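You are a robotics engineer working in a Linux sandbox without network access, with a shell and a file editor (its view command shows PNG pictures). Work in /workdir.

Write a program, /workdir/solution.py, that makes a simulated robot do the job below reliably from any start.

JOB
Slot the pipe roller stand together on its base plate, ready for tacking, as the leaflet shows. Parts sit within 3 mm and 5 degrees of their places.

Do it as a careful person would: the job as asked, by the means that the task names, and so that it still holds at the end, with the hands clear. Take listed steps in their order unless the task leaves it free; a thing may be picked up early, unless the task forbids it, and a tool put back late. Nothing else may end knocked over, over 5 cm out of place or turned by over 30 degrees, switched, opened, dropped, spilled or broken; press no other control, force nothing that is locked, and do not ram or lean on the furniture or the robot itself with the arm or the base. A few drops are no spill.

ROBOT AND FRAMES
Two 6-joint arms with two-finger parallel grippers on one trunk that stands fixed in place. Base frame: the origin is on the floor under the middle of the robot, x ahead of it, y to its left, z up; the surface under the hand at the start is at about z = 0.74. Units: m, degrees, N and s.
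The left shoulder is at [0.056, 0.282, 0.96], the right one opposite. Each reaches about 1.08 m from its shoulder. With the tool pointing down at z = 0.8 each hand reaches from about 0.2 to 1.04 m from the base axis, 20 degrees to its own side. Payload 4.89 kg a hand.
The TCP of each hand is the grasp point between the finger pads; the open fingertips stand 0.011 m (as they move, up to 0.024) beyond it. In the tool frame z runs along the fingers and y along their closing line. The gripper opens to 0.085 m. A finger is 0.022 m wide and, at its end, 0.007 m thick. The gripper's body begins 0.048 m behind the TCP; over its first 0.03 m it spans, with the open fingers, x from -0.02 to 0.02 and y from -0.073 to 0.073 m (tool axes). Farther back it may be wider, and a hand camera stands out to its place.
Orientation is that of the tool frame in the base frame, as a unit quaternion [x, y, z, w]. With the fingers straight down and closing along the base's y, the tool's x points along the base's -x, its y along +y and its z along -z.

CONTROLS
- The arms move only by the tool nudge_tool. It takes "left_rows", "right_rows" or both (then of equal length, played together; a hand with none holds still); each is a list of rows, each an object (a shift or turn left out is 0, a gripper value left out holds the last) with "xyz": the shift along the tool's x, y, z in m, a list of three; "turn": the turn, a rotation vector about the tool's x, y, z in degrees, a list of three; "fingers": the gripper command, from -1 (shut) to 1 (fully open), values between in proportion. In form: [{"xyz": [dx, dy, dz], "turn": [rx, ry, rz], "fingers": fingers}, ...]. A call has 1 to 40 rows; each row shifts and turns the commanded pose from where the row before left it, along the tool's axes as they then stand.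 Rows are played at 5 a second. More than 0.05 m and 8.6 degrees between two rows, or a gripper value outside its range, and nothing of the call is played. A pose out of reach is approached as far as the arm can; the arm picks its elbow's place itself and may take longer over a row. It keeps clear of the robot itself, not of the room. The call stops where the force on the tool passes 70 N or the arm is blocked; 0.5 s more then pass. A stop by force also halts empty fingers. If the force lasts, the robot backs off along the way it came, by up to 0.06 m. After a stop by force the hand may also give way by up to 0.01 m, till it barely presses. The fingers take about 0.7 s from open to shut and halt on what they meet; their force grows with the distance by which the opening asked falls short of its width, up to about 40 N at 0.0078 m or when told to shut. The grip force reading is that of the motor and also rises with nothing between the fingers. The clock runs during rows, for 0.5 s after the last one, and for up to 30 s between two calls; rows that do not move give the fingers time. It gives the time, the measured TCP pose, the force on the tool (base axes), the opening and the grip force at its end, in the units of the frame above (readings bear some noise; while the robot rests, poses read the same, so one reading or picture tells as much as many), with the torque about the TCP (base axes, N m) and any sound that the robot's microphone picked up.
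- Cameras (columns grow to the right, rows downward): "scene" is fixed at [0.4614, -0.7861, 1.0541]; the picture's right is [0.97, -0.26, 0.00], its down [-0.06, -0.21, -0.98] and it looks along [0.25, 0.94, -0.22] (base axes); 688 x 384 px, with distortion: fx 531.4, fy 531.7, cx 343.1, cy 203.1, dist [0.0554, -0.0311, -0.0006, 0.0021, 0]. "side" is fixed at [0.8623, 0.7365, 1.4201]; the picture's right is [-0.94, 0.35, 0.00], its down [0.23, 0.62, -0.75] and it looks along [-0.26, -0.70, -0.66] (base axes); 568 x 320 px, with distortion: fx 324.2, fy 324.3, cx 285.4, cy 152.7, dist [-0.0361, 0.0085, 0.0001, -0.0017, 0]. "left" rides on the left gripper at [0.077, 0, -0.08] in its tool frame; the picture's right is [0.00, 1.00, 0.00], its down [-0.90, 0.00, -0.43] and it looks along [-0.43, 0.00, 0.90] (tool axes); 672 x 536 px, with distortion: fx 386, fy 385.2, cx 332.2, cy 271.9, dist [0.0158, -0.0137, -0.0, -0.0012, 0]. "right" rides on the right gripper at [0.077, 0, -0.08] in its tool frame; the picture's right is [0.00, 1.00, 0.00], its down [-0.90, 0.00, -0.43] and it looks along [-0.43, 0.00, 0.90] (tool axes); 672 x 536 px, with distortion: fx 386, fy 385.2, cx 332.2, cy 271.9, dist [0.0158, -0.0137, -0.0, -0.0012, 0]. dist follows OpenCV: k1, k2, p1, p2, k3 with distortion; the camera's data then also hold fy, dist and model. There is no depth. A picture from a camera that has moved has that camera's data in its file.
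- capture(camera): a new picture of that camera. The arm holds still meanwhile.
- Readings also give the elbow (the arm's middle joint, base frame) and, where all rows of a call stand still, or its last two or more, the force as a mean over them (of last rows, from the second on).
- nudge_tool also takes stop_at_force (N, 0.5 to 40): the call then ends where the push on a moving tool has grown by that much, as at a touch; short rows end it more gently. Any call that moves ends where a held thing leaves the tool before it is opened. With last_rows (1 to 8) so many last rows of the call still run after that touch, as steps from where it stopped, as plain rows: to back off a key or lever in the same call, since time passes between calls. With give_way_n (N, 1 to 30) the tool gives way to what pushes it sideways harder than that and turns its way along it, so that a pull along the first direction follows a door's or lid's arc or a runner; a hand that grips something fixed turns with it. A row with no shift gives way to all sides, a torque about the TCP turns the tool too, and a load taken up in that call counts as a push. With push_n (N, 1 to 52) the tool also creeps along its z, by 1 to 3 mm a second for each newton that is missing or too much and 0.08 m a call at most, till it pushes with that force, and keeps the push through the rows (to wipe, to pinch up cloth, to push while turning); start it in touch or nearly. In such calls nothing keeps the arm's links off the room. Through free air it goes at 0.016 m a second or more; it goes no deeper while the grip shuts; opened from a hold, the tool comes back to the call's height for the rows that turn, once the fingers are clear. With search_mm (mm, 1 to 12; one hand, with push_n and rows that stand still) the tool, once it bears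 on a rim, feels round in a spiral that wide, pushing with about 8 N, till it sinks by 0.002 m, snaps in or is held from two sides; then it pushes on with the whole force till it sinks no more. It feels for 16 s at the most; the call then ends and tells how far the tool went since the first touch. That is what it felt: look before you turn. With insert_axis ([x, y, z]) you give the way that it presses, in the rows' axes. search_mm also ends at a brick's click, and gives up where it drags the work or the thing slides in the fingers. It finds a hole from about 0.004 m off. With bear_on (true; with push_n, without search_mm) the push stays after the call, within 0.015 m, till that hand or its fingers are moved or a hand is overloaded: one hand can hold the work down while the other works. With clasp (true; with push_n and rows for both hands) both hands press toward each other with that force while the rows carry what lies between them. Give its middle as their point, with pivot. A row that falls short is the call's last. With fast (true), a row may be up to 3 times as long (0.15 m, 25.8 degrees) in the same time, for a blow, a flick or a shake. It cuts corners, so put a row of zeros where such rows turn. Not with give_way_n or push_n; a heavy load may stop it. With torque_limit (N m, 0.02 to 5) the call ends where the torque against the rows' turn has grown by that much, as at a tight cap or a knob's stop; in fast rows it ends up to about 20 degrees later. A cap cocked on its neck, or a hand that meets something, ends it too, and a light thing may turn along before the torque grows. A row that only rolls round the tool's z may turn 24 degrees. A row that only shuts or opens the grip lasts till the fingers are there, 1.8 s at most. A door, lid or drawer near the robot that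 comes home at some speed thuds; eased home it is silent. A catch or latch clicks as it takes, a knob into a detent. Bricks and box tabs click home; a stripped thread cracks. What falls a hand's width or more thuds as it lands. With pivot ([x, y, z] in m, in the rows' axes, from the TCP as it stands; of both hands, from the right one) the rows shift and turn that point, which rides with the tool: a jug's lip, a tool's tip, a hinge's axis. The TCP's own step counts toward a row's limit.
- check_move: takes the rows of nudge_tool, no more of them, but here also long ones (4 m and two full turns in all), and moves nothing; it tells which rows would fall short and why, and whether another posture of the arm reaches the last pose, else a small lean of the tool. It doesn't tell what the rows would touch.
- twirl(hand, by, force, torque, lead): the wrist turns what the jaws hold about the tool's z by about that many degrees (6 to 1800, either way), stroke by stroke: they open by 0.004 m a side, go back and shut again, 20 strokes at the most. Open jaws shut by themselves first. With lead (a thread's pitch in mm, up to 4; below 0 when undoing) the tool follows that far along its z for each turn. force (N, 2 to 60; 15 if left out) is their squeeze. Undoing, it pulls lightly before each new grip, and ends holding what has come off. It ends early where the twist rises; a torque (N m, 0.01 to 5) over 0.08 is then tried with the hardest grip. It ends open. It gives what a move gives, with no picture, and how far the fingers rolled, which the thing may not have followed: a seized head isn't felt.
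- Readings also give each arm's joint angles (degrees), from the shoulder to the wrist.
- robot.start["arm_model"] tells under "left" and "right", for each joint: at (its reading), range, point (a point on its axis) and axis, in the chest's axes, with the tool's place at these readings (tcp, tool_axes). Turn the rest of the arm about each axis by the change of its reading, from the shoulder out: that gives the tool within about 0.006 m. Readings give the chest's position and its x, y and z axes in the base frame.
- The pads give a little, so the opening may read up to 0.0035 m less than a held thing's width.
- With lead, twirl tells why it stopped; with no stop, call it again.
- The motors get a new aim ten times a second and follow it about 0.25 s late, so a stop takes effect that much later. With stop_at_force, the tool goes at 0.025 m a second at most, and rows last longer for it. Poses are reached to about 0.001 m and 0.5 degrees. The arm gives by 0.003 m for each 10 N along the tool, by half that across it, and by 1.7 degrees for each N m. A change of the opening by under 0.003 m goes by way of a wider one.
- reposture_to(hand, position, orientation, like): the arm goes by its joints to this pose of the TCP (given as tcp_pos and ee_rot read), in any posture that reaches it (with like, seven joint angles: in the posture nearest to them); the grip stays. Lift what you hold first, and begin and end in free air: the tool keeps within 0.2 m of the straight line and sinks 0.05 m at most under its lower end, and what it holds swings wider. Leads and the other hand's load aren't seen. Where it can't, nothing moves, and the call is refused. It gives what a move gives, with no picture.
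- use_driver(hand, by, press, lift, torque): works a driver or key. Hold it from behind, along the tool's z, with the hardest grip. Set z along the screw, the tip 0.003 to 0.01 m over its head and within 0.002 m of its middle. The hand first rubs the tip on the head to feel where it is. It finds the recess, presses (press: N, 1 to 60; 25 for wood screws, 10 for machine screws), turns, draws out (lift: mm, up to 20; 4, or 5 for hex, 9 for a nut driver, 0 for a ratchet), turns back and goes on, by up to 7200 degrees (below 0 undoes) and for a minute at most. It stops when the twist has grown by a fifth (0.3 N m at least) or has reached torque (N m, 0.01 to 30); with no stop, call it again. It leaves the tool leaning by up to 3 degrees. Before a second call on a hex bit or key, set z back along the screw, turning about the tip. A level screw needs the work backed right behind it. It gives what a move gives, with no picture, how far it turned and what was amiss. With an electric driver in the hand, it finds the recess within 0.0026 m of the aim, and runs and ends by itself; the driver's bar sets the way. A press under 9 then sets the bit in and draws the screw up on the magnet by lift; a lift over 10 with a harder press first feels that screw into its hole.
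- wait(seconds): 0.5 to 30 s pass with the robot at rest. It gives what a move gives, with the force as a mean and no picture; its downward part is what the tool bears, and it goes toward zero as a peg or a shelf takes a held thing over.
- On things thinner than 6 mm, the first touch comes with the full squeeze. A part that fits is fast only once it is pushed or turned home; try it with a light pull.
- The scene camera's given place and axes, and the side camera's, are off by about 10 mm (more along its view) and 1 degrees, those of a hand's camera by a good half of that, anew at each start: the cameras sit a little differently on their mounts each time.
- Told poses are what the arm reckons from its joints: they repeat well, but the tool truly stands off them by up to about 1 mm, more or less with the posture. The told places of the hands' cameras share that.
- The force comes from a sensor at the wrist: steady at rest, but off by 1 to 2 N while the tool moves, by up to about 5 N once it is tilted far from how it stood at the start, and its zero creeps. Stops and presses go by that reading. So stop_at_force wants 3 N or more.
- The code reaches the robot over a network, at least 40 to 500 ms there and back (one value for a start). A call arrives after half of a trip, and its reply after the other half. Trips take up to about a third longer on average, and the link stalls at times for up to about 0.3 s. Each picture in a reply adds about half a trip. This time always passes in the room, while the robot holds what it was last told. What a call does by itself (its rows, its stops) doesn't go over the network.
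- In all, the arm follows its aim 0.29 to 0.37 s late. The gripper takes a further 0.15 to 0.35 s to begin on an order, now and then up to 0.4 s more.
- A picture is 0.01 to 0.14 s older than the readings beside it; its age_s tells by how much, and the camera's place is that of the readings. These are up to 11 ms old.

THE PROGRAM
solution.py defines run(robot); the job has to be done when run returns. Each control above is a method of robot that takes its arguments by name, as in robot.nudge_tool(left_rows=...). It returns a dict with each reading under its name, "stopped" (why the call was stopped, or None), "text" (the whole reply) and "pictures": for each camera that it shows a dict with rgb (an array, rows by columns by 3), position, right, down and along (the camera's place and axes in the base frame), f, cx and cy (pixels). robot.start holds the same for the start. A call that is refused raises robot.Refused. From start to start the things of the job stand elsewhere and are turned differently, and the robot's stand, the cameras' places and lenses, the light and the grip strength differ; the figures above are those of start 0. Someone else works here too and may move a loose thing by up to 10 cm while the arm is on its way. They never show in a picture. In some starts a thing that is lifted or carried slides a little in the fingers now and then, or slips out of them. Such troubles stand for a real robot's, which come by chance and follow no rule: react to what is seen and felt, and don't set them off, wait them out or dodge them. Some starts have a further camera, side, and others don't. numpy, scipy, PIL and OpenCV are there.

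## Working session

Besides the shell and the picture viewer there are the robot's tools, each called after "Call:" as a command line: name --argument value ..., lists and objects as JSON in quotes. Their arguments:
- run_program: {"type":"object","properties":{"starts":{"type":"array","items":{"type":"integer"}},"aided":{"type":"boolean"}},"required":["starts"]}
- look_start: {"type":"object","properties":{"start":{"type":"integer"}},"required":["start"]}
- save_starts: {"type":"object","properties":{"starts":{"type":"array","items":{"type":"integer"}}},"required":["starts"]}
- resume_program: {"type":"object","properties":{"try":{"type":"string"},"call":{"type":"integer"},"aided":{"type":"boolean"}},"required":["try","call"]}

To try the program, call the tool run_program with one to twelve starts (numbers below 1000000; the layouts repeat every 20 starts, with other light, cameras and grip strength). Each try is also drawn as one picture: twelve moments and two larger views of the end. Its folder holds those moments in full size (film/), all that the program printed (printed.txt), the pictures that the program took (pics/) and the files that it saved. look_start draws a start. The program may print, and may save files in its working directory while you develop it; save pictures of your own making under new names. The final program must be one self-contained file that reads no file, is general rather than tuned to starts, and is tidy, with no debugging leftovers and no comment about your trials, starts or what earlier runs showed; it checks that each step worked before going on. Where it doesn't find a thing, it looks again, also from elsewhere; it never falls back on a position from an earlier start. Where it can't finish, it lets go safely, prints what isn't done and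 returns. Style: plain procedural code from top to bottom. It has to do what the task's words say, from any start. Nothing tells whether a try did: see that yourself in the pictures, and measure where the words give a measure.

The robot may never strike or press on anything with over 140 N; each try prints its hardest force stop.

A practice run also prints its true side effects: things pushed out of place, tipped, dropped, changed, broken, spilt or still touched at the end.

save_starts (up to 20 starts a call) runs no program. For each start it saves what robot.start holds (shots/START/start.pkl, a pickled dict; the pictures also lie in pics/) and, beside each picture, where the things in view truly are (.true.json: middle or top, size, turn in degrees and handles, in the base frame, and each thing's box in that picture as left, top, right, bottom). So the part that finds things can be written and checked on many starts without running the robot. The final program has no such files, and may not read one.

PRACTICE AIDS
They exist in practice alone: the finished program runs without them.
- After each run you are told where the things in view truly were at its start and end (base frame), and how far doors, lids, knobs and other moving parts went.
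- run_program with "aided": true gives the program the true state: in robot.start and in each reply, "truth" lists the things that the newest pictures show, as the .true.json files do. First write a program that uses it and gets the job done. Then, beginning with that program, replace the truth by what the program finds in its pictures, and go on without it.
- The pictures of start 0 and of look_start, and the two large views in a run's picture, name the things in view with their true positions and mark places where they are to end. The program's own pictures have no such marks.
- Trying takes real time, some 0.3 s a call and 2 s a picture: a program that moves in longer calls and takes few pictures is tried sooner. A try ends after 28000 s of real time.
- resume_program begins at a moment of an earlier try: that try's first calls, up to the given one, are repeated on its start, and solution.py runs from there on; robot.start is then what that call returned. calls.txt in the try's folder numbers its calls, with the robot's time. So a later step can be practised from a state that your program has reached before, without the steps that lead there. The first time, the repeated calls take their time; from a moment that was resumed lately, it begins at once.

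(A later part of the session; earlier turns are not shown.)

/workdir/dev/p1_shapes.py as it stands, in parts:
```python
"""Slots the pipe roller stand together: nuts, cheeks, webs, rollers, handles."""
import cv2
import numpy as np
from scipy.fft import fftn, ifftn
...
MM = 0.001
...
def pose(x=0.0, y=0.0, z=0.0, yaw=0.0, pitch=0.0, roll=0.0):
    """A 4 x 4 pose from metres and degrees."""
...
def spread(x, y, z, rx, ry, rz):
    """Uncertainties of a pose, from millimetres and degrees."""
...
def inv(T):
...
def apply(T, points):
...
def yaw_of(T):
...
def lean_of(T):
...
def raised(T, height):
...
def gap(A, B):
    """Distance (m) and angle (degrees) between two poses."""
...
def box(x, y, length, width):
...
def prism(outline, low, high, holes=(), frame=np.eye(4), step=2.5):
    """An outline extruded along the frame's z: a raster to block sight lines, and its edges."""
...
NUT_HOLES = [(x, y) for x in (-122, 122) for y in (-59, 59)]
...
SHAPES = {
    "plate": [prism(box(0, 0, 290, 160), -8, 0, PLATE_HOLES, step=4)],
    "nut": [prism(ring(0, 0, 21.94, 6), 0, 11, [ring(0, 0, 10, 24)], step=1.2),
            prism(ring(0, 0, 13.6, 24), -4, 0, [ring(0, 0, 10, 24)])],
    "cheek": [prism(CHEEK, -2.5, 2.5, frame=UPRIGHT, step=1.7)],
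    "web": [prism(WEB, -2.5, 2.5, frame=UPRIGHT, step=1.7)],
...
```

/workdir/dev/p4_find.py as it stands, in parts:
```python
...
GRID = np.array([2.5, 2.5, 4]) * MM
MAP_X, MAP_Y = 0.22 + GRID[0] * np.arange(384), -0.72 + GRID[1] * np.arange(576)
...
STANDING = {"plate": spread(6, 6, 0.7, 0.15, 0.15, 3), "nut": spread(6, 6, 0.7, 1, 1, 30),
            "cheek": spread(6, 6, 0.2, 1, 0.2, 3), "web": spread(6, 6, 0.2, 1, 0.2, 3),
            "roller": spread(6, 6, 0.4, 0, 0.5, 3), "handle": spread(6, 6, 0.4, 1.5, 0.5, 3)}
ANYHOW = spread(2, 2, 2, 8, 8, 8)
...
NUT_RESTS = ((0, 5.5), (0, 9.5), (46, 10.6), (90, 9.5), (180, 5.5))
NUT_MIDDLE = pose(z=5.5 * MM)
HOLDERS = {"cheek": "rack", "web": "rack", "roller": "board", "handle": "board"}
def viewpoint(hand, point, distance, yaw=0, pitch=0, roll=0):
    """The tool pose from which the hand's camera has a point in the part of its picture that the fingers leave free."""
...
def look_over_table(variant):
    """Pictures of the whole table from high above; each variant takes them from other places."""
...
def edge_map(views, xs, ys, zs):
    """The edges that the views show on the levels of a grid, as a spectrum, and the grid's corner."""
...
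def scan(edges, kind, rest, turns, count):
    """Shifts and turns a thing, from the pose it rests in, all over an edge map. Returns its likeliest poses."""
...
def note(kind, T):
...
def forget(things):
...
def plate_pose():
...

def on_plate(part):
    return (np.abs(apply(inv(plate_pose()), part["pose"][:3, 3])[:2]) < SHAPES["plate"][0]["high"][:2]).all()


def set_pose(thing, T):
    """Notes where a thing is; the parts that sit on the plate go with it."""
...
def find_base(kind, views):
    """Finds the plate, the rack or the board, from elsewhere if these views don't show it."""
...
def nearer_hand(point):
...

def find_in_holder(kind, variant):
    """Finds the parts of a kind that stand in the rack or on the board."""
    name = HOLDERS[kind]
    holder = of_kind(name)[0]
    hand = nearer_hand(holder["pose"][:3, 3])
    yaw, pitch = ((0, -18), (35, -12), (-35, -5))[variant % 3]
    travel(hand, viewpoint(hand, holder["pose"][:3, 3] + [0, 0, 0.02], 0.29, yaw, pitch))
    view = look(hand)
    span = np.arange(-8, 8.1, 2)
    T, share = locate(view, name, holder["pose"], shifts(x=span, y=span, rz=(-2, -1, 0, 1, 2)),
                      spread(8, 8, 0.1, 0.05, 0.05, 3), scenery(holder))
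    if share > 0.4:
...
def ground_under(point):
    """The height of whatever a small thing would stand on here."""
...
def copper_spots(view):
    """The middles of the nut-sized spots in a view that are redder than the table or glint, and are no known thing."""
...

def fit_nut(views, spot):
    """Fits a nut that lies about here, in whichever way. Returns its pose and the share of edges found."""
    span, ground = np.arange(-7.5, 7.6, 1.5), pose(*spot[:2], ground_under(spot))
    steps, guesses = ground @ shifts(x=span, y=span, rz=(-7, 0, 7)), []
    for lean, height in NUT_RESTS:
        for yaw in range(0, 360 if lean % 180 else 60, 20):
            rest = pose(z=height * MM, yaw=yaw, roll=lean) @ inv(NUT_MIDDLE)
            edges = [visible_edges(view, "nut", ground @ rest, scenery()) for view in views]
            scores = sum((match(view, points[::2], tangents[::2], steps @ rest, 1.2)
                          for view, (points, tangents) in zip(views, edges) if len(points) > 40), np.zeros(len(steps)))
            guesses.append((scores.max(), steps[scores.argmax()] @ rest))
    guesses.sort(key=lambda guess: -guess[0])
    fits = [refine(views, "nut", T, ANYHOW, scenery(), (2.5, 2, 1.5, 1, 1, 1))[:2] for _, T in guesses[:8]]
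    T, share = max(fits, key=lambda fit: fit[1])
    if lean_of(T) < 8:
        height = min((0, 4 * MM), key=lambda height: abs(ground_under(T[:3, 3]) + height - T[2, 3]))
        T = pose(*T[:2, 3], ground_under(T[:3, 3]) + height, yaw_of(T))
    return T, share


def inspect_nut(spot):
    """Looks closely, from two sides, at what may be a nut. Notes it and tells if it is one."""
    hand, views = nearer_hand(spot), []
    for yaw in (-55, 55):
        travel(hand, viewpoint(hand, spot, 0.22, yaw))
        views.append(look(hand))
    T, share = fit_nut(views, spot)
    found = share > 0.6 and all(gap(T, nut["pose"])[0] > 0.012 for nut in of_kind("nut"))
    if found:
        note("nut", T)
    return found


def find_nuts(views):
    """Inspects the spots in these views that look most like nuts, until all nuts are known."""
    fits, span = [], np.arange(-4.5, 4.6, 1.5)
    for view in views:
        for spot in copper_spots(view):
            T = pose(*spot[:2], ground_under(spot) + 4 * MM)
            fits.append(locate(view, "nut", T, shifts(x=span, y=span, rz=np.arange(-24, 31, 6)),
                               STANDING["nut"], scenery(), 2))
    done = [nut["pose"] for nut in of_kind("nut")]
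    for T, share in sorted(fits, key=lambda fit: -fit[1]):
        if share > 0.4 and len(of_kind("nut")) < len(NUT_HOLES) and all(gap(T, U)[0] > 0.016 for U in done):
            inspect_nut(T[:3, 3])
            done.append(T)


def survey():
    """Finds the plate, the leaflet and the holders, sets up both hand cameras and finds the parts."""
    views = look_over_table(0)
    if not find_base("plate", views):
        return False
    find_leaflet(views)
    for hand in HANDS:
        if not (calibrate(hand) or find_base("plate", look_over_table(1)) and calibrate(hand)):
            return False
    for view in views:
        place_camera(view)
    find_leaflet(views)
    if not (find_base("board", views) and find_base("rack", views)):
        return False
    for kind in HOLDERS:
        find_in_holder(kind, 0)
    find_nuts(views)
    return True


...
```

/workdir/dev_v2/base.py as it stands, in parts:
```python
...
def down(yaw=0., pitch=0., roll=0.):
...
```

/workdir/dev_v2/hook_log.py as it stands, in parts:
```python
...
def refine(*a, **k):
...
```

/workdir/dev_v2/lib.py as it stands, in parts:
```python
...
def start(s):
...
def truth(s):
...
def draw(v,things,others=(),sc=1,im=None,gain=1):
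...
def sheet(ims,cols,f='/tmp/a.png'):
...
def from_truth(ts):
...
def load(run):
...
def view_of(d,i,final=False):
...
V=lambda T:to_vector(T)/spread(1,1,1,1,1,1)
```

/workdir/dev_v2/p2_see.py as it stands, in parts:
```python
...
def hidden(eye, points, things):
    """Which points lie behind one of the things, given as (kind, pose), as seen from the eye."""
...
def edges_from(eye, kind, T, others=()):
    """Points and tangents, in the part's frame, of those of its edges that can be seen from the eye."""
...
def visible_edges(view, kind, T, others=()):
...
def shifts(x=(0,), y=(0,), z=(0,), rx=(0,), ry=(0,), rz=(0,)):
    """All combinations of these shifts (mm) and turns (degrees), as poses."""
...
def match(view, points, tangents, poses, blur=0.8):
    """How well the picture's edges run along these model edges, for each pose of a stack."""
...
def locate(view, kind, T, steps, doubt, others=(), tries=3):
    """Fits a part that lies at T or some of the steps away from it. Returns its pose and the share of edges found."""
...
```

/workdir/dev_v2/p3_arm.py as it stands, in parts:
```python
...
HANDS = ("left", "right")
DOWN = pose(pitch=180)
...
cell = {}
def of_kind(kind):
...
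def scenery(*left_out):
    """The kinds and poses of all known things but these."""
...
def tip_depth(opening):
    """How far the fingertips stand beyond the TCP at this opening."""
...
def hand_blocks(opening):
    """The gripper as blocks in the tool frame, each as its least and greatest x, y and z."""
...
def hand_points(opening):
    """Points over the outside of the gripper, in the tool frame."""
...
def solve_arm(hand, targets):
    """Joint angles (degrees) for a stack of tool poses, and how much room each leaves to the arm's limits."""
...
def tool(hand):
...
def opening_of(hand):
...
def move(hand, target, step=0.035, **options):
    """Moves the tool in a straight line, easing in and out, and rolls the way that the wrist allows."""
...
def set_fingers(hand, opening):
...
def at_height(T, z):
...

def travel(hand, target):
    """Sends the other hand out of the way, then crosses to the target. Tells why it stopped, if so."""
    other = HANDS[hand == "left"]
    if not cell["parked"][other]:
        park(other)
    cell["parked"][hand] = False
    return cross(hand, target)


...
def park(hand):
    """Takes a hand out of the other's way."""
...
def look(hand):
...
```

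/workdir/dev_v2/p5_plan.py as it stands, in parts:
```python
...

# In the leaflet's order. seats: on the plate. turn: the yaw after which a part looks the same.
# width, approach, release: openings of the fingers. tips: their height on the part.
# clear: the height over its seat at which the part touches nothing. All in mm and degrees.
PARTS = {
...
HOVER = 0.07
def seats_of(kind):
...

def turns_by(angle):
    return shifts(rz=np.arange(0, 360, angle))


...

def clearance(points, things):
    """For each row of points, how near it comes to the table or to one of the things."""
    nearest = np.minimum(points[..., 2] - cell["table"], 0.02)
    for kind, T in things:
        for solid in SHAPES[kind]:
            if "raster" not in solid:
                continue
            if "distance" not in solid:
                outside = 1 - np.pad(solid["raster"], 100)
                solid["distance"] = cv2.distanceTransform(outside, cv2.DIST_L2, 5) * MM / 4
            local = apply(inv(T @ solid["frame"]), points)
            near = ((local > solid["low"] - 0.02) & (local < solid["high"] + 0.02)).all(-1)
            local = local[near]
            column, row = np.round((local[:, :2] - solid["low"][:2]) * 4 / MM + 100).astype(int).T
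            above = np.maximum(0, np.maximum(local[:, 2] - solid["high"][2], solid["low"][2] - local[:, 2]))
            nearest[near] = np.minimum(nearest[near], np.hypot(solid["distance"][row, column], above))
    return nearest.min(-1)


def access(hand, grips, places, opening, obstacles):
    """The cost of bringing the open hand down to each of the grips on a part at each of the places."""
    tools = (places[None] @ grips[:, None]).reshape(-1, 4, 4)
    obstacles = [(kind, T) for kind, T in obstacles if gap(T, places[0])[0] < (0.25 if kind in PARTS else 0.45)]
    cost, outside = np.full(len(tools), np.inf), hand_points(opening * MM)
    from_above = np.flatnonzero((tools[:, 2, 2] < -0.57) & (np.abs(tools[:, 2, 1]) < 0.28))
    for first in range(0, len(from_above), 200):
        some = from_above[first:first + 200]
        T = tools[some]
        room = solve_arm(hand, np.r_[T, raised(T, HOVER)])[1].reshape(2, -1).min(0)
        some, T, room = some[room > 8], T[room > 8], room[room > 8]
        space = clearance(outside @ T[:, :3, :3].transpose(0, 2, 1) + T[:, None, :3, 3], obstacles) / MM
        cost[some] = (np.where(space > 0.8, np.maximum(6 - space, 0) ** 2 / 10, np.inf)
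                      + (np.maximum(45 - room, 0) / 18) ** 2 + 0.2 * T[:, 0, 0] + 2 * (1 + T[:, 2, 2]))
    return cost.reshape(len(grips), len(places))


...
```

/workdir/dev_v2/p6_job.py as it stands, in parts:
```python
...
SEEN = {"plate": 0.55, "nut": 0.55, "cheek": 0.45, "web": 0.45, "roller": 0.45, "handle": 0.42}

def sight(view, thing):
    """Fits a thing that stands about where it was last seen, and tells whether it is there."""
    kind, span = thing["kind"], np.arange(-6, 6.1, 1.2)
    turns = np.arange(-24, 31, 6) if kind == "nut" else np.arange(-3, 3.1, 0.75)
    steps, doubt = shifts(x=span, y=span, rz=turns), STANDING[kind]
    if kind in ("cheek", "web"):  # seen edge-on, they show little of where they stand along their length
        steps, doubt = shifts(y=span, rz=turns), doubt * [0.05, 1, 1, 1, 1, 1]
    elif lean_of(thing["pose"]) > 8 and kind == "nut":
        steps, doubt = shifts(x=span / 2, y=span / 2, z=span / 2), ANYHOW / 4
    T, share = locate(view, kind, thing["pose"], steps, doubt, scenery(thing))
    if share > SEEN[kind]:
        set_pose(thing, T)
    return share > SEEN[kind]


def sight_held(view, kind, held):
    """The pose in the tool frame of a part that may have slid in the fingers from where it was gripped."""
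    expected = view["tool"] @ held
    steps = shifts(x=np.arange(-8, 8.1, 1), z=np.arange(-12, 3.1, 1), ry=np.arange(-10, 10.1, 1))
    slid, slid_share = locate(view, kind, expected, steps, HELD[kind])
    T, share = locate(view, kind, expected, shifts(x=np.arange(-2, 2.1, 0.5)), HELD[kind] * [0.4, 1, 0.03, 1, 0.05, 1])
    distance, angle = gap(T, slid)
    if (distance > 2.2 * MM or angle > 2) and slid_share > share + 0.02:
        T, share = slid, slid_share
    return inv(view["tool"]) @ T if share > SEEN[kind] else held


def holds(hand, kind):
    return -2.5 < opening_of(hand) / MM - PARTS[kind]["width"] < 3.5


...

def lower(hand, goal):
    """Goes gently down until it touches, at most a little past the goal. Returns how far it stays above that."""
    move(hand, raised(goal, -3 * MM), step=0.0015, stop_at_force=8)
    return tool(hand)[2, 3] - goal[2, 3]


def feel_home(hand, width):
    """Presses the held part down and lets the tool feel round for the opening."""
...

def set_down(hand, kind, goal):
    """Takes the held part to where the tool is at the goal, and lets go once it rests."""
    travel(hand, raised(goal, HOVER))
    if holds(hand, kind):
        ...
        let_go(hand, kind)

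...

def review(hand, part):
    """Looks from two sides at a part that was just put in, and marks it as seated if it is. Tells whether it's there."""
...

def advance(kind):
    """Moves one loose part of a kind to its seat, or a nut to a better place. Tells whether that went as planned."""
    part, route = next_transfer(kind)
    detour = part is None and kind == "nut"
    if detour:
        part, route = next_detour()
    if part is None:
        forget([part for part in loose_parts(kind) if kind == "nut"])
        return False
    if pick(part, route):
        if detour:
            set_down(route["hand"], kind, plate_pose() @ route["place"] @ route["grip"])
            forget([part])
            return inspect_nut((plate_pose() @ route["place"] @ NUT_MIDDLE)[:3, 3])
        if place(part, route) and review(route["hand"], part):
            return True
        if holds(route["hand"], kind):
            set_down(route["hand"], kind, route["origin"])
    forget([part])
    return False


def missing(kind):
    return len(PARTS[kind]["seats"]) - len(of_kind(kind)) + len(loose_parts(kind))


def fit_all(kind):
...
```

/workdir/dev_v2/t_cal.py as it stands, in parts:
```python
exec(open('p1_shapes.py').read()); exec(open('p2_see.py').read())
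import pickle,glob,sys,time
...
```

```bash
cd /workdir/dev; cat > /tmp/ed.py <<'E'
def sub(f, a, b, n=1):
    s=open(f).read(); assert s.count(a)>=1, (f,a); assert n==0 or s.count(a)==n, (f,a,s.count(a)); open(f,'w').write(s.replace(a,b))
def between(f, a, b, new):
    s=open(f).read(); i=s.index(a); j=s.index(b,i) if b else len(s); open(f,'w').write(s[:i]+new+s[j:])
E
python - <<'E'
exec(open('/tmp/ed.py').read())
sub('p4_find.py','def survey():','''def rests_of(kind):
    """The ways a fallen part can lie, from flat to steep, each with its lowest point at height 0."""
    angles = [(pitch, roll) for pitch in range(-33, 34, 11) for roll in range(0, 136, 15)
              if roll == 0 or kind != "roller"]
    rests = []
    for pitch, roll in sorted(angles, key=lambda angle: abs(angle[0]) + min(abs(angle[1] - 90), angle[1] + 20) / 2):
        T = pose(pitch=pitch, roll=roll)
        lowest = apply(T, edges_from([0, 0, -20], kind, T)[0])[:, 2].min()
        rests.append(raised(T, -lowest))
    return rests


def is_new(kind, T):
    return all(gap(T @ pose(z=0.02), other["pose"] @ pose(z=0.02))[0] > 0.015 for other in of_kind(kind))


def fit_fallen(views, kind, spot):
    """Fits a part that lies about here, in whichever way. Returns its pose and the share of edges found."""
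    span = np.arange(-48, 48)
    edges = edge_map(views, spot[0] + GRID[0] * span, spot[1] + GRID[1] * span, cell["table"] + GRID[2] * np.arange(24))
    doubt, best = spread(5, 5, 5, 0 if kind == "roller" else 8, 8, 8), (None, 0)
    for rest in rests_of(kind):
        for T in scan(edges, kind, rest, range(0, 360, 5), 3):
            T, share, _ = refine(views, kind, T, doubt, scenery(), (5, 4, 3, 2, 1.5, 1, 1))
            if share > best[1] and is_new(kind, T):
                best = T, share
        if best[1] > 0.75:
            break
    return best


def survey():''')
E
cat > /tmp/t_f.py <<'E'
import sys; sys.path.insert(0,'/workdir/dev')
from lib import *
ims=[]
for run,idx,kind,spot in (('011_start114',(107,115,123),'web',(0.668,0.3)),('011_start108',(102,103,106),'handle',(0.70,0.06))):
    d=load(run); start(int(run[-3:])%20); vs=[view_of(d,i) for i in idx]
    cell['things']=[t for t in cell['things'] if not (t['kind']==kind and 'seat' not in t)]
    t=time.time(); T,s=fit_fallen(vs,kind,np.array(spot)); print(V(T),lean_of(T),s,time.time()-t)
    ims+=[draw(v,[(kind,T)],scenery(),gain=1.3) for v in vs]
sheet(ims,3)
E
python /tmp/t_f.py
```

```text
[689.29 298.79 768.63  68.21  70.47  70.67] 89.77460405528414 0.7846885919570923 0.5858883857727051
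[736.27 105.96 751.14  94.98 -15.27 -19.99] 95.5239028837314 0.6766595244407654 27.304688692092896
```

View /tmp/a.png

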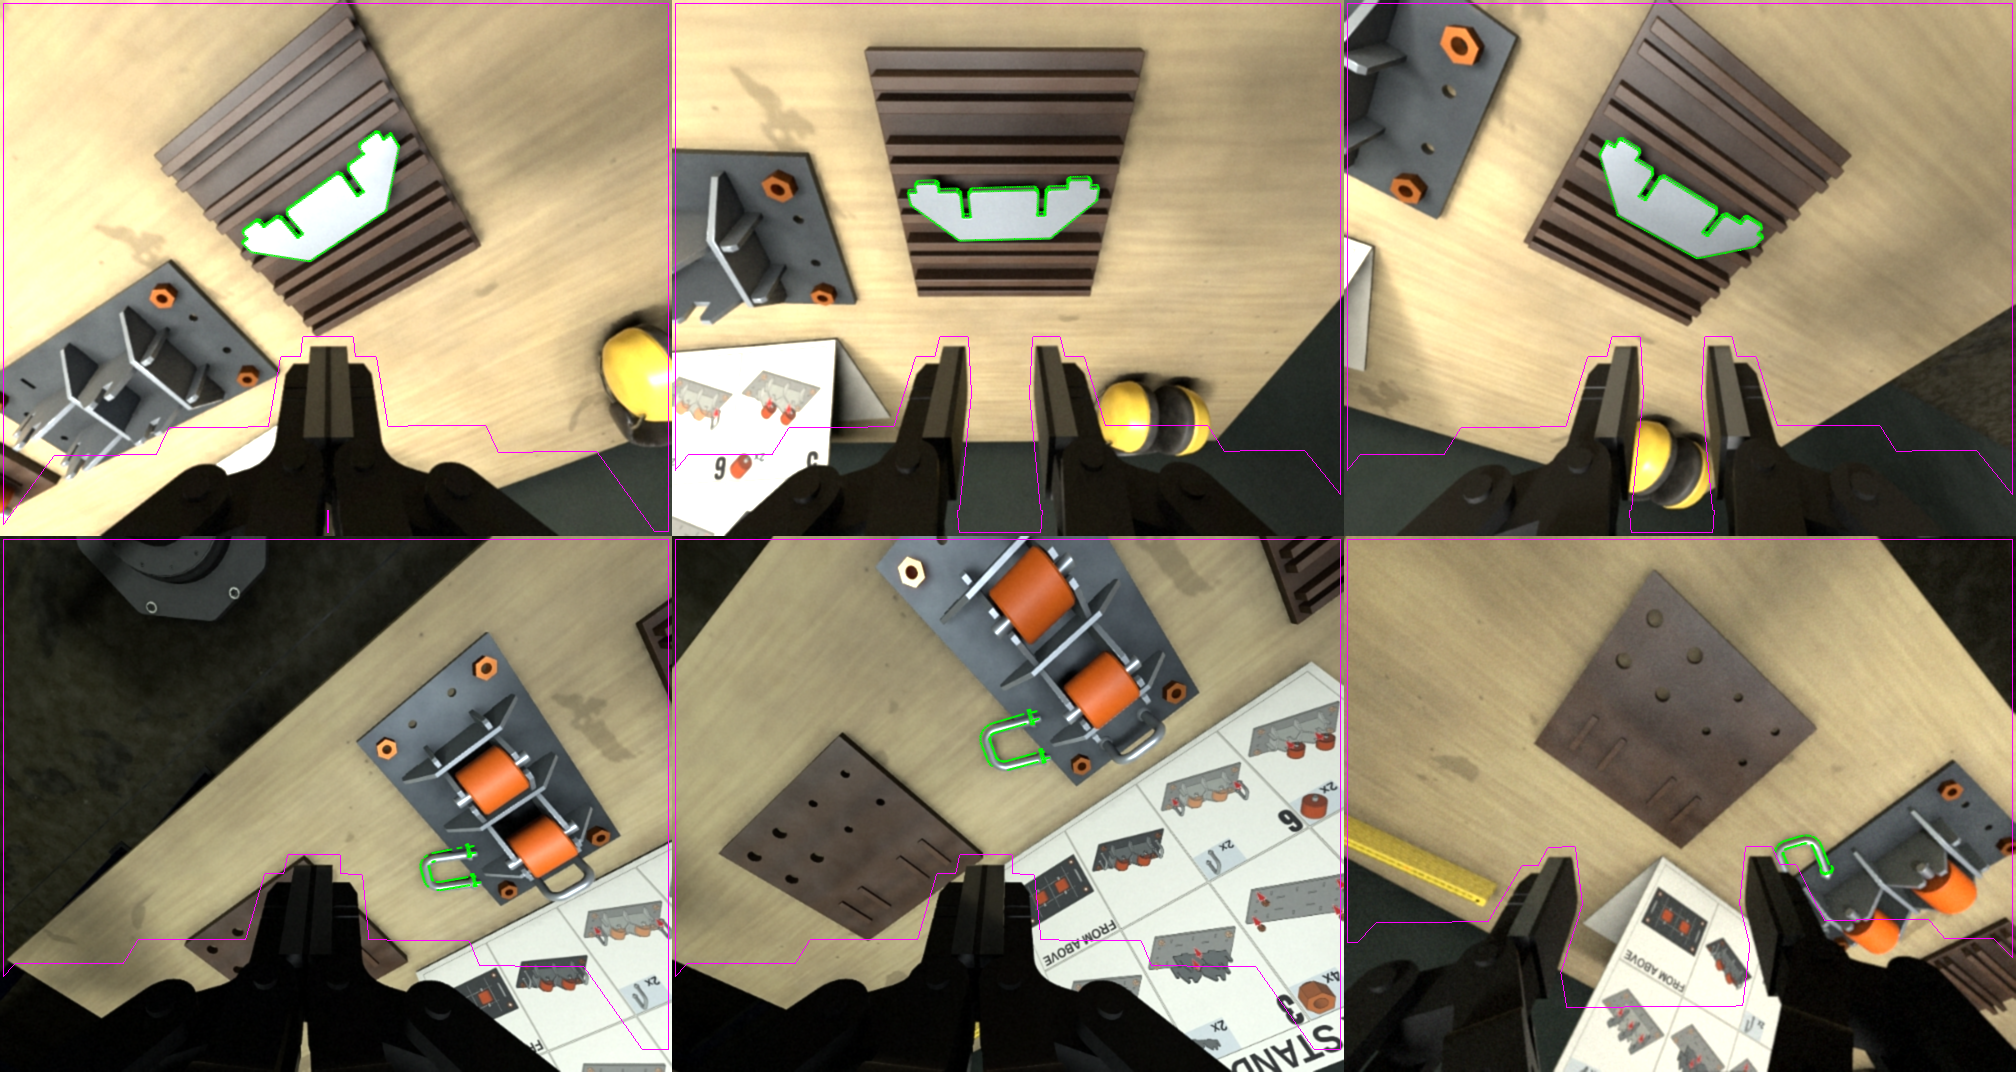

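```bash
cd /workdir/dev; python - <<'E'
exec(open('/tmp/ed.py').read())
between('p4_find.py','def fit_nut(','def find_nuts','''def fit_nut(views, spot):
    """Fits a nut that lies about here, in whichever way. Returns its pose and the share of edges found."""
    grounds = {ground_under(T[:3, 3] + spot) for T in shifts(x=(-9, 0, 9), y=(-9, 0, 9))}
    span, guesses = np.arange(-7.5, 7.6, 1.5), []
    for ground in (pose(*spot[:2], z) for z in grounds):
        steps = ground @ shifts(x=span, y=span, rz=(-7, 0, 7))
        for lean, height in NUT_RESTS:
            for yaw in range(0, 360 if lean % 180 else 60, 20):
                rest, scores = pose(z=height * MM, yaw=yaw, roll=lean) @ inv(NUT_MIDDLE), np.zeros(len(steps))
                for view in views:
                    points, tangents = visible_edges(view, "nut", ground @ rest, scenery())
                    if len(points) > 40:
                        scores += match(view, points[::2], tangents[::2], steps @ rest, 1.2)
                guesses.append((scores.max(), steps[scores.argmax()] @ rest))
    guesses.sort(key=lambda guess: -guess[0])
    fits = [refine(views, "nut", T, ANYHOW, scenery(), (2.5, 2, 1.5, 1, 1, 1))[:2] for _, T in guesses[:10]]
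    T, share = max(fits, key=lambda fit: fit[1])
    level = min((z + spigot for z in grounds for spigot in (0, 4 * MM)), key=lambda z: abs(z - T[2, 3]))
    if lean_of(T) < 8 and abs(level - T[2, 3]) < 2 * MM:
        T = pose(*T[:2, 3], level, yaw_of(T))
    return T, share


def look_around(spot, distance, yaws):
    """Close pictures of a spot from several sides."""
    hand, views = nearer_hand(spot), []
    for yaw in yaws:
        travel(hand, viewpoint(hand, spot, distance, yaw))
        views.append(look(hand))
    return views


def is_new(kind, T):
    return all(gap(T, other["pose"])[0] > 0.012 for other in of_kind(kind))


def inspect_nut(spot):
    """Looks closely at what may be a nut. Notes it, and tells so, if both its shape and its colour agree."""
    views = look_around(spot, 0.22, (-55, 55))
    T, share = fit_nut(views, spot)
    middle = (T @ NUT_MIDDLE)[:2, 3]
    coppery = sum(any(np.linalg.norm(other[:2] - middle) < 5 * MM for other in copper_spots(view)) for view in views)
    found = share + 0.1 * coppery > 0.78 and is_new("nut", T)
    if found:
        note("nut", T)
    return found


''')
between('p4_find.py','def rests_of(','def survey','''def rests_of(kind):
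    """The ways a fallen part can lie, from flat to steep, each with its lowest point at height 0."""
    angles = [(pitch, roll) for pitch in range(-33, 34, 11) for roll in range(0, 136, 15)
              if roll == 0 or kind != "roller"]
    rests = []
    for pitch, roll in sorted(angles, key=lambda angle: abs(angle[0]) + min(abs(angle[1] - 90), angle[1] + 20) / 2):
        T = pose(pitch=pitch, roll=roll)
        rests.append(raised(T, -apply(T, edges_from([0, 0, -20], kind, T)[0])[:, 2].min()))
    return rests


def fit_fallen(views, edges, kind, rest, count):
    """Fits a part to the best matches of one rest in an edge map. Returns the poses, each with its share of edges."""
    fits = []
    for T in scan(edges, kind, rest, range(0, 360, 5), count):
        T, share, _ = refine(views, kind, T, spread(5, 5, 5, 0 if kind == "roller" else 8, 8, 8), scenery(),
                             (5, 4, 3, 2, 1.5, 1, 1))
        if is_new(kind, T) and not hidden(T[:3, 3] + [0, 0, 1], T[None, :3, 3], [("leaflet", leaflet_pose())])[0]:
            fits.append((T, share))
    return fits


def inspect_fallen(kind, spot):
    """Looks closely for a part that lies about here, in whichever way. Notes it, and tells so, if it is there."""
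    views, span = look_around(np.r_[spot[:2], cell["table"] + 0.02], 0.29, (-100, 0, 100)), np.arange(-48, 48)
    edges = edge_map(views, spot[0] + GRID[0] * span, spot[1] + GRID[1] * span, cell["table"] + GRID[2] * np.arange(24))
    T, share = None, 0
    for rest in rests_of(kind):
        T, share = max([(T, share)] + fit_fallen(views, edges, kind, rest, 3), key=lambda fit: fit[1])
        if share > 0.75:
            break
    if share > 0.6:
        note(kind, T)
    return share > 0.6


def find_fallen(kind, views):
    """Looks for a part where these views show something like it, and where a part was last lost."""
    edges = edge_map(views, MAP_X, MAP_Y, cell["table"] + GRID[2] * np.arange(16))
    places = fit_fallen(views, edges, kind, rests_of(kind)[0], 12) + [(cell["lost"], 0.55)]
    for T, _ in sorted(places, key=lambda place: -place[1])[:3]:
        if inspect_fallen(kind, (T @ pose(z=0.02))[:3, 3]):
            return


''')
sub('p4_find.py','''def on_plate(part):''','''def leaflet_pose():
    return of_kind("leaflet")[0]["pose"]


def on_plate(part):''')
sub('p4_find.py','''        find_in_holder(kind, variant)
''','''        find_in_holder(kind, variant)
        if len(of_kind(kind)) < len(PARTS[kind]["seats"]):
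            find_fallen(kind, views)
''')
sub('p4_find.py','''    find_nuts(views)
    return True''','''    find_nuts(views)
    cell["lost"] = cell["home"] = of_kind("rack")[0]["pose"]
    return True''')

sub('p5_plan.py','# In the leaflet\'s order. seats: on the plate. turn: the yaw','# In the leaflet\'s order. seats: on the plate. symmetry: the yaw')
sub('p5_plan.py','"turn": ','"symmetry": ',0)
between('p5_plan.py','def turns_by(','def clearance','''def grip_at(frame, width, depth):
    """The tool pose against a frame's z whose fingertips, closed to this width, are that deep past its origin (mm)."""
    return frame @ pose(z=tip_depth(width * MM) - depth * MM) @ DOWN


def family(kind, grips, **sizes):
    """Grips, given as tool poses in the part's frame with how awkward each is, that share the fingers' openings."""
    return dict(PARTS[kind], grips=np.array([T for T, _ in grips]), costs=np.array([cost for _, cost in grips]), **sizes)


def usual_grips(kind):
    """The grips by which a part can be put into its seat."""
    sizes, grips = PARTS[kind], []
    level = {"roller": 0, "handle": 55}.get(kind, 28)
    for tilt, roll, short in product(range(-40, 41, 10), (-12, 0, 12) if kind in ("roller", "handle") else (0,),
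                                     {"nut": (0,), "roller": (0, 5)}.get(kind, (0, 6, 12))):
        if kind == "nut":
            slope = np.sin(np.radians(tilt))
            frame, depth = pose(-8 * MM * slope, 0, (sizes["tips"] + 11 * abs(slope)) * MM, pitch=tilt), 0
        else:
            frame, depth = pose(z=level * MM, pitch=tilt) @ pose(roll=roll), level - sizes["tips"] - short
        grips.append((grip_at(frame, sizes["width"], depth), (tilt / 20) ** 2 + abs(roll) / 8 + short / 2))
    return family(kind, grips)


def makeshift_grips():
    """The families of grips on a nut that lies anyhow: across its sides from all round, and on its two ends."""
    across, ends = [], []
    for side, depth in product((-4, 0, 4), (-1.5, 0, 2, 4, 6)):
        cost = max(4 - depth, 0) ** 2 / 5 + abs(side) / 4
        for tilt in range(-180, 180, 9):
            if depth + 5.5 * abs(np.cos(np.radians(tilt))) >= 3:
                across.append((grip_at(NUT_MIDDLE @ pose(pitch=tilt) @ pose(x=side * MM), 19, depth), cost))
        for spin in (0, 180):
            ends.append((grip_at(pose(z=3.5 * MM, roll=90) @ pose(x=side * MM, yaw=spin), 15, depth - 2), cost + 8))
    return [family("nut", across, symmetry=30), family("nut", ends, symmetry=15, width=15, approach=23, release=23)]


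def edge_grips(kind):
    """The grips on the edges of a part that lies flat, which leave its top free for the other hand."""
    sides, level, width, spins, bite = {"cheek": ((-48, 48), 30.5, 75, (0, 180), 1.5),
                                        "web": ((-27, 27), 22, 44, (0, 180), 1.5),
                                        "handle": ((0,), 18, 58, (-90, 90), 4)}[kind]
    grips = []
    for side, spin, tilt, roll, extra in product(sides, spins, (-12, 0, 12), range(-16, 17, 8), (-1, -0.5, 0, 2, 5)):
        frame = pose(side * MM, 0, level * MM, roll=-90) @ pose(yaw=spin, pitch=tilt, roll=roll)
        depth = bite + extra + width / 2 * abs(np.sin(np.radians(roll)))
        grips.append((grip_at(frame, width, depth), abs(tilt) / 6 + abs(roll) / 4 + max(-3 * extra, 0) - extra / 3))
    return family(kind, grips, width=width, approach=width + 10, release=width + 10)


''')
between('p5_plan.py','def access(',None,'''def backed(T, distance):
    """A tool pose drawn back: upward, or along the fingers if one of them is under the other."""
    return raised(T, distance) if abs(T[2, 1]) < 0.22 else T @ pose(z=-distance)


def access(hand, grips, places, width, opening, obstacles):
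    """The cost of bringing the open hand to each of the grips on a part at each of the places."""
    tools = (places[None] @ grips[:, None]).reshape(-1, 4, 4)
    obstacles = [(kind, T) for kind, T in obstacles if gap(T, places[0])[0] < (0.25 if kind in PARTS else 0.45)]
    outside = hand_points(opening * MM) + [0, 0, tip_depth(width * MM) - tip_depth(opening * MM)]
    cost, from_above = np.full(len(tools), np.inf), np.flatnonzero(tools[:, 2, 2] < -0.57)
    for first in range(0, len(from_above), 200):
        some = from_above[first:first + 200]
        T = tools[some]
        room = solve_arm(hand, np.r_[T, [backed(U, HOVER) for U in T]])[1].reshape(2, -1).min(0)
        some, T, room = some[room > 8], T[room > 8], room[room > 8]
        space = clearance(outside @ T[:, :3, :3].transpose(0, 2, 1) + T[:, None, :3, 3], obstacles) / MM
        cost[some] = (np.where(space > 0.8, np.maximum(6 - space, 0) ** 2 / 10, np.inf)
                      + (np.maximum(45 - room, 0) / 18) ** 2 + 0.2 * T[:, 0, 0] + 2 * (1 + T[:, 2, 2]))
    return cost.reshape(len(grips), len(places))


def routes(part, grips, targets, hands=HANDS):
    """For each target, a stack of poses in the plate's frame, the best way to take the part to one of them."""
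    turns, obstacles = shifts(rz=range(0, 360, grips["symmetry"])), scenery(part)
    best = [dict(grips, cost=np.inf) for _ in targets]
    for hand in hands:
        here = access(hand, grips["grips"], part["pose"] @ turns, grips["width"], grips["approach"], obstacles)
        usable = np.flatnonzero(np.isfinite(here).any(1))
        for route, places in zip(best, targets if len(usable) else ()):
            there = access(hand, grips["grips"][usable], plate_pose() @ places, grips["width"], grips["release"],
                           obstacles) + [lean_of(place) / 6 for place in places]
            cost = here[usable].min(1) + grips["costs"][usable] + there.min(1)
            g = cost.argmin()
            if cost[g] < route["cost"]:
                route.update(cost=cost[g], hand=hand, grip=grips["grips"][usable[g]],
                             turn=turns[here[usable[g]].argmin()], place=places[there[g].argmin()])
    return best


def loose_parts(kind):
    return [part for part in of_kind(kind) if "seat" not in part]


def astray(part):
    return on_plate(part) or lean_of(part["pose"]) > 8


def next_transfer(parts, hands=HANDS):
    """The part to take to a seat next and its route, chosen so that the other parts keep a seat in reach."""
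    kind = parts[0]["kind"]
    seats, turns = seats_of(kind), shifts(rz=range(0, 360, PARTS[kind]["symmetry"]))
    cost, table = np.full((len(parts), len(seats)), 99.0), {}
    for i, part in enumerate(parts):
        others = [inv(plate_pose()) @ other["pose"] for other in of_kind(kind) if other is not part]
        free = [j for j, seat in enumerate(seats) if all(gap(seat, T)[0] > 0.025 for T in others)]
        for j, route in zip(free, routes(part, usual_grips(kind), [seats[j] @ turns for j in free], hands)):
            cost[i, j], table[i, j] = min(route["cost"], 99), route
    pairs = [pair for pair in zip(*linear_sum_assignment(cost)) if cost[pair] < 99]
    if pairs:
        i, j = min(pairs, key=lambda pair: cost[pair])
        return parts[i], dict(table[i, j], way="seat")


def next_detour(nuts):
    """A nut that is tipped or hard to get at, and a route that sets it down on the plate, as upright as can be."""
    for nut, x, grips in product(nuts, (0, -80, 80), makeshift_grips()):
        places = np.array([pose(x * MM, 0, 12 * MM, yaw, lean) @ inv(NUT_MIDDLE)
                           for yaw in range(0, 360, 45) for lean in (0, -15, 15, -46, 46, -90, 90, -110, 110)])
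        if all(gap(plate_pose() @ places[0], T)[0] > 0.04 for kind, T in scenery(nut) if kind == "nut"):
            route = routes(nut, grips, [places])[0]
            if np.isfinite(route["cost"]):
                return nut, dict(route, way="detour")


def next_handover(parts):
    """A part that lies flat, and a route that holds it up, at a slant, in front of the other hand."""
    for part in parts:
        options = [routes(part, edge_grips(part["kind"]),
                          [inv(plate_pose()) @ pose(0.55, 0, cell["table"] + 0.25, yaw, roll=45)[None]], [hand])[0]
                   for hand, yaw in zip(HANDS, (0, 180))]
        route = min(options, key=lambda option: option["cost"])
        if np.isfinite(route["cost"]):
            return part, dict(route, way="handover")


def next_step(kind):
    """The part of a kind to move next, those astray first, and its route. None if no hand can get at any."""
    otherwise = {"nut": next_detour, "roller": None}.get(kind, next_handover)
    for parts in ([part for part in loose_parts(kind) if astray(part)], loose_parts(kind)):
        step = parts and (next_transfer(parts) or otherwise and otherwise(parts))
        if step:
            return step
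''')
sub('p1_shapes.py','import cv2\n','from itertools import product\n\nimport cv2\n')

between('p6_job.py','def sight(view','def sight_held','''def sight(view, thing):
    """Fits a thing that is about where it was last seen, and tells whether it is there."""
    kind, span = thing["kind"], np.arange(-6, 6.1, 1.2)
    turns = np.arange(-24, 31, 6) if kind == "nut" else np.arange(-3, 3.1, 0.75)
    steps, doubt = shifts(x=span, y=span, rz=turns), STANDING[kind]
    if lean_of(thing["pose"]) > 8:
        steps, doubt = shifts(x=span / 2, y=span / 2, z=span / 2), ANYHOW / 4
    elif kind in ("cheek", "web"):  # seen edge-on, they show little of where they stand along their length
        steps, doubt = shifts(y=span, rz=turns), doubt * [0.05, 1, 1, 1, 1, 1]
    T, share = locate(view, kind, thing["pose"], steps, doubt, scenery(thing))
    if share > SEEN[kind]:
        set_pose(thing, T)
    return share > SEEN[kind]


''')
between('p6_job.py','def holds(','def lower(','''def holds(route):
    return -3 < opening_of(route["hand"]) / MM - route["width"] < 3.5


def let_go(route):
    set_fingers(route["hand"], route["release"] * MM)
    move(route["hand"], backed(cell["aim"][route["hand"]], HOVER), step=0.02)


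def grasp(part, route):
    """Closes the fingers on a part, and tells whether they have it; if not, the hand backs off."""
    hand, grip = route["hand"], route["turn"] @ route["grip"]
    set_fingers(hand, route["approach"] * MM)
    if travel(hand, backed(part["pose"] @ grip, HOVER)) or not sight(look(hand), part):
        return False
    route["origin"] = part["pose"] @ grip
    move(hand, backed(route["origin"], 0.04))
    if any(not move(hand, route["origin"], step=0.004, stop_at_force=7) for _ in range(2)):
        set_fingers(hand, 0)
        if holds(route):
            return True
    let_go(dict(route, release=route["approach"]))
    return False


def pick(part, route):
    """Takes hold of a part and lifts it, and tells whether it is in the fingers."""
    if not grasp(part, route):
        return False
    move(route["hand"], raised(cell["aim"][route["hand"]], HOVER), step=0.012)
    return holds(route)


def carry(part, route, target):
    """Takes the held part to where the tool is at the target, and tells whether it is still in the fingers."""
    stopped = travel(route["hand"], target)
    part["pose"] = tool(route["hand"]) @ inv(route["grip"])
    return holds(route) and not stopped


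def hand_over(part, route):
    """Holds a part up for the other hand to take by a usual grip. Returns the route of the hand that then has it."""
    giver, kind = route["hand"], part["kind"]
    if not carry(part, route, plate_pose() @ route["place"] @ route["grip"]):
        return route
    span = np.arange(-4, 4.1, 2)
    part["pose"], share = locate(look(giver), kind, part["pose"],
                                 shifts(span, span, span, range(-16, 17, 4), (-3, 0, 3), range(-8, 9, 4)), 2 * ANYHOW)
    SHAPES["hand"] = [prism(box(*(low + high)[:2] / 2, *(high - low)[:2] + 10), low[2] - 5, high[2] + 5, step=None)
                      for low, high in hand_blocks(route["width"] * MM) / MM]
    note("hand", tool(giver))
    cell["parked"][giver] = True
    step = share > SEEN[kind] and next_transfer([part], [other_hand(giver)])
    if step and grasp(*step):
        set_fingers(giver, route["release"] * MM)
        move(giver, cell["aim"][giver] @ pose(z=-HOVER), step=0.02)
        route = dict(step[1], origin=cell["home"] @ step[1]["grip"])
    forget(of_kind("hand"))
    cell["parked"][giver] = False
    return route


''')
between('p6_job.py','def set_down(','def review(','''def set_down(part, route, goal):
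    """Takes the held part to where the tool is at the goal, and lets go once it rests."""
    hand = route["hand"]
    carry(part, route, raised(goal, HOVER))
    if holds(route):
        move(hand, raised(goal, 0.03))
        if lower(hand, goal) > 4 * MM and route["way"] == "seat" and part["kind"] in HOLDERS:
            feel_home(hand, 4)
        part["pose"] = goal @ inv(route["grip"])
        let_go(route)


def place(part, route):
    """Lowers the held part into its seat and lets go once it is down. Tells whether it did."""
    hand, kind, plate, clear = route["hand"], part["kind"], of_kind("plate")[0], route["clear"] * MM
    for attempt in range(3):
        if not holds(route):
            return False
        if not carry(part, route, raised(plate_pose() @ route["place"] @ route["grip"], 0.085)):
            continue
        for _ in range(2):
            view = look(hand)
            held = sight_held(view, kind, inv(route["grip"]))
            if not sight(view, plate):
                find_base("plate", look_over_table(attempt))
                break
            goal = plate_pose() @ route["place"] @ inv(held)
            move(hand, raised(goal, clear))
            if not holds(route):
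                return False
        else:
            unslid = (plate_pose() @ route["place"] @ route["grip"])[2, 3]
            if lower(hand, at_height(goal, min(goal[2, 3], unslid))) > 1.5 * MM and holds(route):
                feel_home(hand, 2.5 + attempt / 2)
            if holds(route) and tool(hand)[2, 3] < max(goal[2, 3], unslid) + route["engaged"] * MM:
                let_go(route)
                part["pose"] = plate_pose() @ route["place"]
                return True
            move(hand, at_height(cell["aim"][hand], goal[2, 3] + clear + 0.01), step=0.01)
    return False


''')
between('p6_job.py','def advance(','def missing','''def advance(kind):
    """Moves one loose part of a kind to its seat, or a nut to a better place. Tells whether that went as planned."""
    step = next_step(kind)
    if not step:
        forget(loose_parts(kind))
        return False
    part, route = step
    if not astray(part):
        cell["home"] = part["pose"]
    if pick(part, route):
        if route["way"] == "handover":
            route = hand_over(part, route)
        if route["way"] == "detour":
            set_down(part, route, plate_pose() @ route["place"] @ route["grip"])
            forget([part])
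            return inspect_nut((plate_pose() @ route["place"] @ NUT_MIDDLE)[:3, 3])
        if route["way"] == "seat" and place(part, route) and review(route["hand"], part):
            return True
        if holds(route):
            set_down(part, route, route["origin"])
    cell["lost"] = part["pose"]
    forget([part])
    return False


''')
sub('p3_arm.py','''def travel(hand, target):
    """Sends the other hand out of the way, then crosses to the target. Tells why it stopped, if so."""
    other = HANDS[hand == "left"]
    if not cell["parked"][other]:
        park(other)
''','''def other_hand(hand):
    return HANDS[hand == "left"]


def travel(hand, target):
    """Sends the other hand out of the way, then crosses to the target. Tells why it stopped, if so."""
    if not cell["parked"][other_hand(hand)]:
        park(other_hand(hand))
''')
between('p5_plan.py','# clear: the height','HOVER','''# clear: the height over its seat at which the part touches nothing. engaged: that under which its seat guides it.
# All in mm and degrees.
PARTS = {
    "nut": {"seats": [(x, y, 0, 90) for x, y in NUT_HOLES], "symmetry": 60,
            "width": 19, "approach": 29, "release": 28, "tips": 1.5, "clear": 12, "engaged": 2},
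    "cheek": {"seats": [(0, -28, 0, 0), (0, 28, 0, 0)], "symmetry": 180,
              "width": 5, "approach": 22, "release": 16, "tips": 18, "clear": 15, "engaged": 4},
    "web": {"seats": [(0, 0, 0, 90), (-80, 0, 0, 90), (80, 0, 0, 90)], "symmetry": 180,
            "width": 5, "approach": 22, "release": 16, "tips": 16, "clear": 50, "engaged": 4},
    "roller": {"seats": [(-48, 0, 55, 90), (48, 0, 55, 90)], "symmetry": 180,
               "width": 50, "approach": 66, "release": 58, "tips": -9, "clear": 45, "engaged": 6},
    "handle": {"seats": [(-122, 0, 0, 90), (122, 0, 0, 90)], "symmetry": 180,
               "width": 10, "approach": 28, "release": 22, "tips": 37, "clear": 15, "engaged": 4},
}
''')
E
cat > t_plan.py <<'E'
from lib import *
import sys
for s in map(int,sys.argv[1:]):
    start(s); cell['things']=from_truth(truth(s)); line=f'{s}:'; t0=time.time()
    for kind in PARTS:
        for _ in range(len(of_kind(kind))+2):
            if not loose_parts(kind): break
            step=next_step(kind)
            if not step: line+=' NONE'; break
            part,r=step
            T=part['pose']@r['turn']@r['grip']; U=plate_pose()@r['place']@r['grip']
            if r['way']=='detour':
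                line+=f" D[{r['cost']:.1f}{r['hand'][0]} {180-lean_of(T):.0f}->{180-lean_of(U):.0f} nut{lean_of(r['place']):.0f}]"; part['pose']=plate_pose()@pose(z=.004); continue
            line+=f" {kind[0]}{r['cost']:.1f}{r['hand'][0]}"+(f"(z{r['grip'][2,3]*1000:.0f})" if kind!='nut' else '')
            part['seat']=r['place']; part['pose']=plate_pose()@r['place']
    print(line,'%.0fs'%(time.time()-t0),flush=True)
E
(python t_plan.py 0 1 2 3 4 5 6 7 8 9 > /tmp/p1.txt 2>&1 &); python t_plan.py 10 11 12 13 14 15 16 17 18 19 > /tmp/p2.txt 2>&1; sleep 20; cat /tmp/p1.txt /tmp/p2.txt
```

```text
0: n1.7l n1.7r n1.7l n1.9l c0.5l(z42) c-0.2l(z42) w-0.0l(z40) w-0.0l(z40) w-0.0l(z40) r1.3r(z12) r1.5r(z12) h-0.3r(z61) h-0.3l(z61) 18s
1: n1.7r n1.7r n5.1r D[1.1r 9->9 nut0] n2.0l c0.5l(z42) c-0.2l(z42) w-0.0l(z40) w-0.0l(z40) w0.7l(z40) r1.3r(z12) r2.3r(z12) h-0.3r(z61) h1.1l(z61) 19s
2: n1.7l n1.7l n1.7r n2.7r c0.6l(z42) c-0.1l(z42) w-0.2l(z40) w-0.2l(z40) w-0.2l(z40) r1.8r(z12) r1.8r(z12) h-0.4l(z61) h-0.2r(z61) 12s
3: n1.7r n1.7r n1.7l n6.6l c0.6l(z42) c-0.0l(z42) w-0.2l(z40) w-0.2l(z40) w-0.2l(z40) r1.2r(z12) r1.2r(z12) h-0.4r(z61) h-0.1l(z61) 13s
4: n1.7r n1.7l n1.8r n1.9l c0.7l(z42) c-0.0l(z42) w-0.2l(z40) w-0.2l(z40) w-0.2l(z40) r1.2r(z12) r1.2r(z12) h-0.4r(z61) h-0.4r(z61) 18s
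5: n1.7l n1.7r n1.8r D[0.5r 0->0 nut0] n1.8l c0.6l(z42) c0.0l(z42) w-0.2l(z40) w-0.2l(z40) w0.1l(z40) r1.2r(z12) r1.4r(z12) h-0.4r(z61) h0.7l(z61) 18s
6: n1.7r n1.8l n1.8l n1.8r c0.6l(z42) c-0.0l(z42) w-0.2l(z40) w-0.2l(z40) w0.1l(z40) r1.2r(z12) r1.2l(z12) h-0.4l(z61) h-0.4l(z61) 21s
7: n1.7r n1.8l n1.8l n1.8r c0.5l(z42) c-0.2l(z42) w0.0l(z40) w0.0l(z40) w0.0l(z40) r1.4r(z12) r1.4r(z12) h-0.2r(z61) h-0.2r(z61) 20s
8: n1.8l n1.8l n1.8r n2.1r c0.5l(z42) c-0.2l(z42) w0.0l(z40) w0.0l(z40) w0.0l(z40) r1.4r(z12) r1.6l(z12) h-0.2l(z61) h-0.2l(z61) 13s
9: n1.7r n1.7l n1.7r n2.1r c0.5l(z42) c-0.2l(z42) w-0.0l(z40) w-0.0l(z40) w-0.0l(z40) r1.3r(z12) r1.3r(z12) h-0.3r(z61) h-0.2r(z61) 11s
10: n1.7l n1.7l n1.8l n2.1r c0.6l(z42) c-0.1l(z42) w-0.2l(z40) w-0.2l(z40) w-0.2l(z40) r1.3r(z12) r1.6r(z12) h-0.4r(z61) h-0.4l(z61) 16s
11: n1.7l n1.8r n1.8l n2.1r c0.6l(z42) c-0.0l(z42) w-0.2l(z40) w-0.2l(z40) w0.0l(z40) r1.6r(z12) r1.9r(z12) h-0.4r(z61) h-0.1l(z61) 15s
12: n1.7r n1.7r n1.7l n1.9r c0.6l(z42) c-0.0l(z42) w-0.2l(z40) w-0.2l(z40) w-0.2l(z40) r1.2r(z12) r1.2l(z12) h-0.4l(z61) h-0.4l(z61) 20s
13: n1.7l n1.7r n1.7r n1.7l c0.6l(z42) c-0.0l(z42) w-0.2l(z40) w-0.2l(z40) w-0.2l(z40) r1.2r(z12) r1.3r(z12) h-0.4r(z61) h-0.1l(z61) 12s
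14: n1.7r n1.8r n1.8r n3.5l c0.6l(z42) c-0.0l(z42) w-0.2l(z40) w-0.2l(z40) w-0.2l(z40) r1.2r(z12) r1.2r(z12) h-0.4r(z61) h-0.1l(z61) 13s
15: n1.7l n1.7l n1.7l n1.7l c0.5l(z42) c-0.2l(z42) w-0.0l(z40) w-0.0l(z40) w-0.0l(z40) r1.4r(z12) r2.0r(z12) h-0.2r(z61) h-0.2l(z61) 13s
16: n1.7l n1.7l n1.7r n2.1r c0.6l(z42) c-0.1l(z42) w-0.2l(z40) w-0.2l(z40) w-0.2l(z40) r1.2r(z12) r1.2r(z12) h-0.4r(z61) h-0.4r(z61) 17s
17: n1.7l n1.8l n1.7r n1.7r c0.6l(z42) c-0.1l(z42) w-0.2l(z40) w-0.2l(z40) w-0.2l(z40) r1.2r(z12) r1.2r(z12) h-0.4r(z61) h-0.4r(z61) 15s
18: n1.7r n1.7r n1.7r n1.7l c0.6l(z42) c-0.0l(z42) w-0.2l(z40) w-0.2l(z40) w-0.2l(z40) r1.2r(z12) r1.2r(z12) h-0.4r(z61) h-0.4r(z61) 16s
19: n1.7r n2.6l n2.7r n5.2r c0.5l(z42) c-0.2l(z42) w0.0l(z40) w0.0l(z40) w0.0l(z40) r3.0r(z17) r3.7r(z11) h-0.2r(z61) h1.1l(z61) 9s
```

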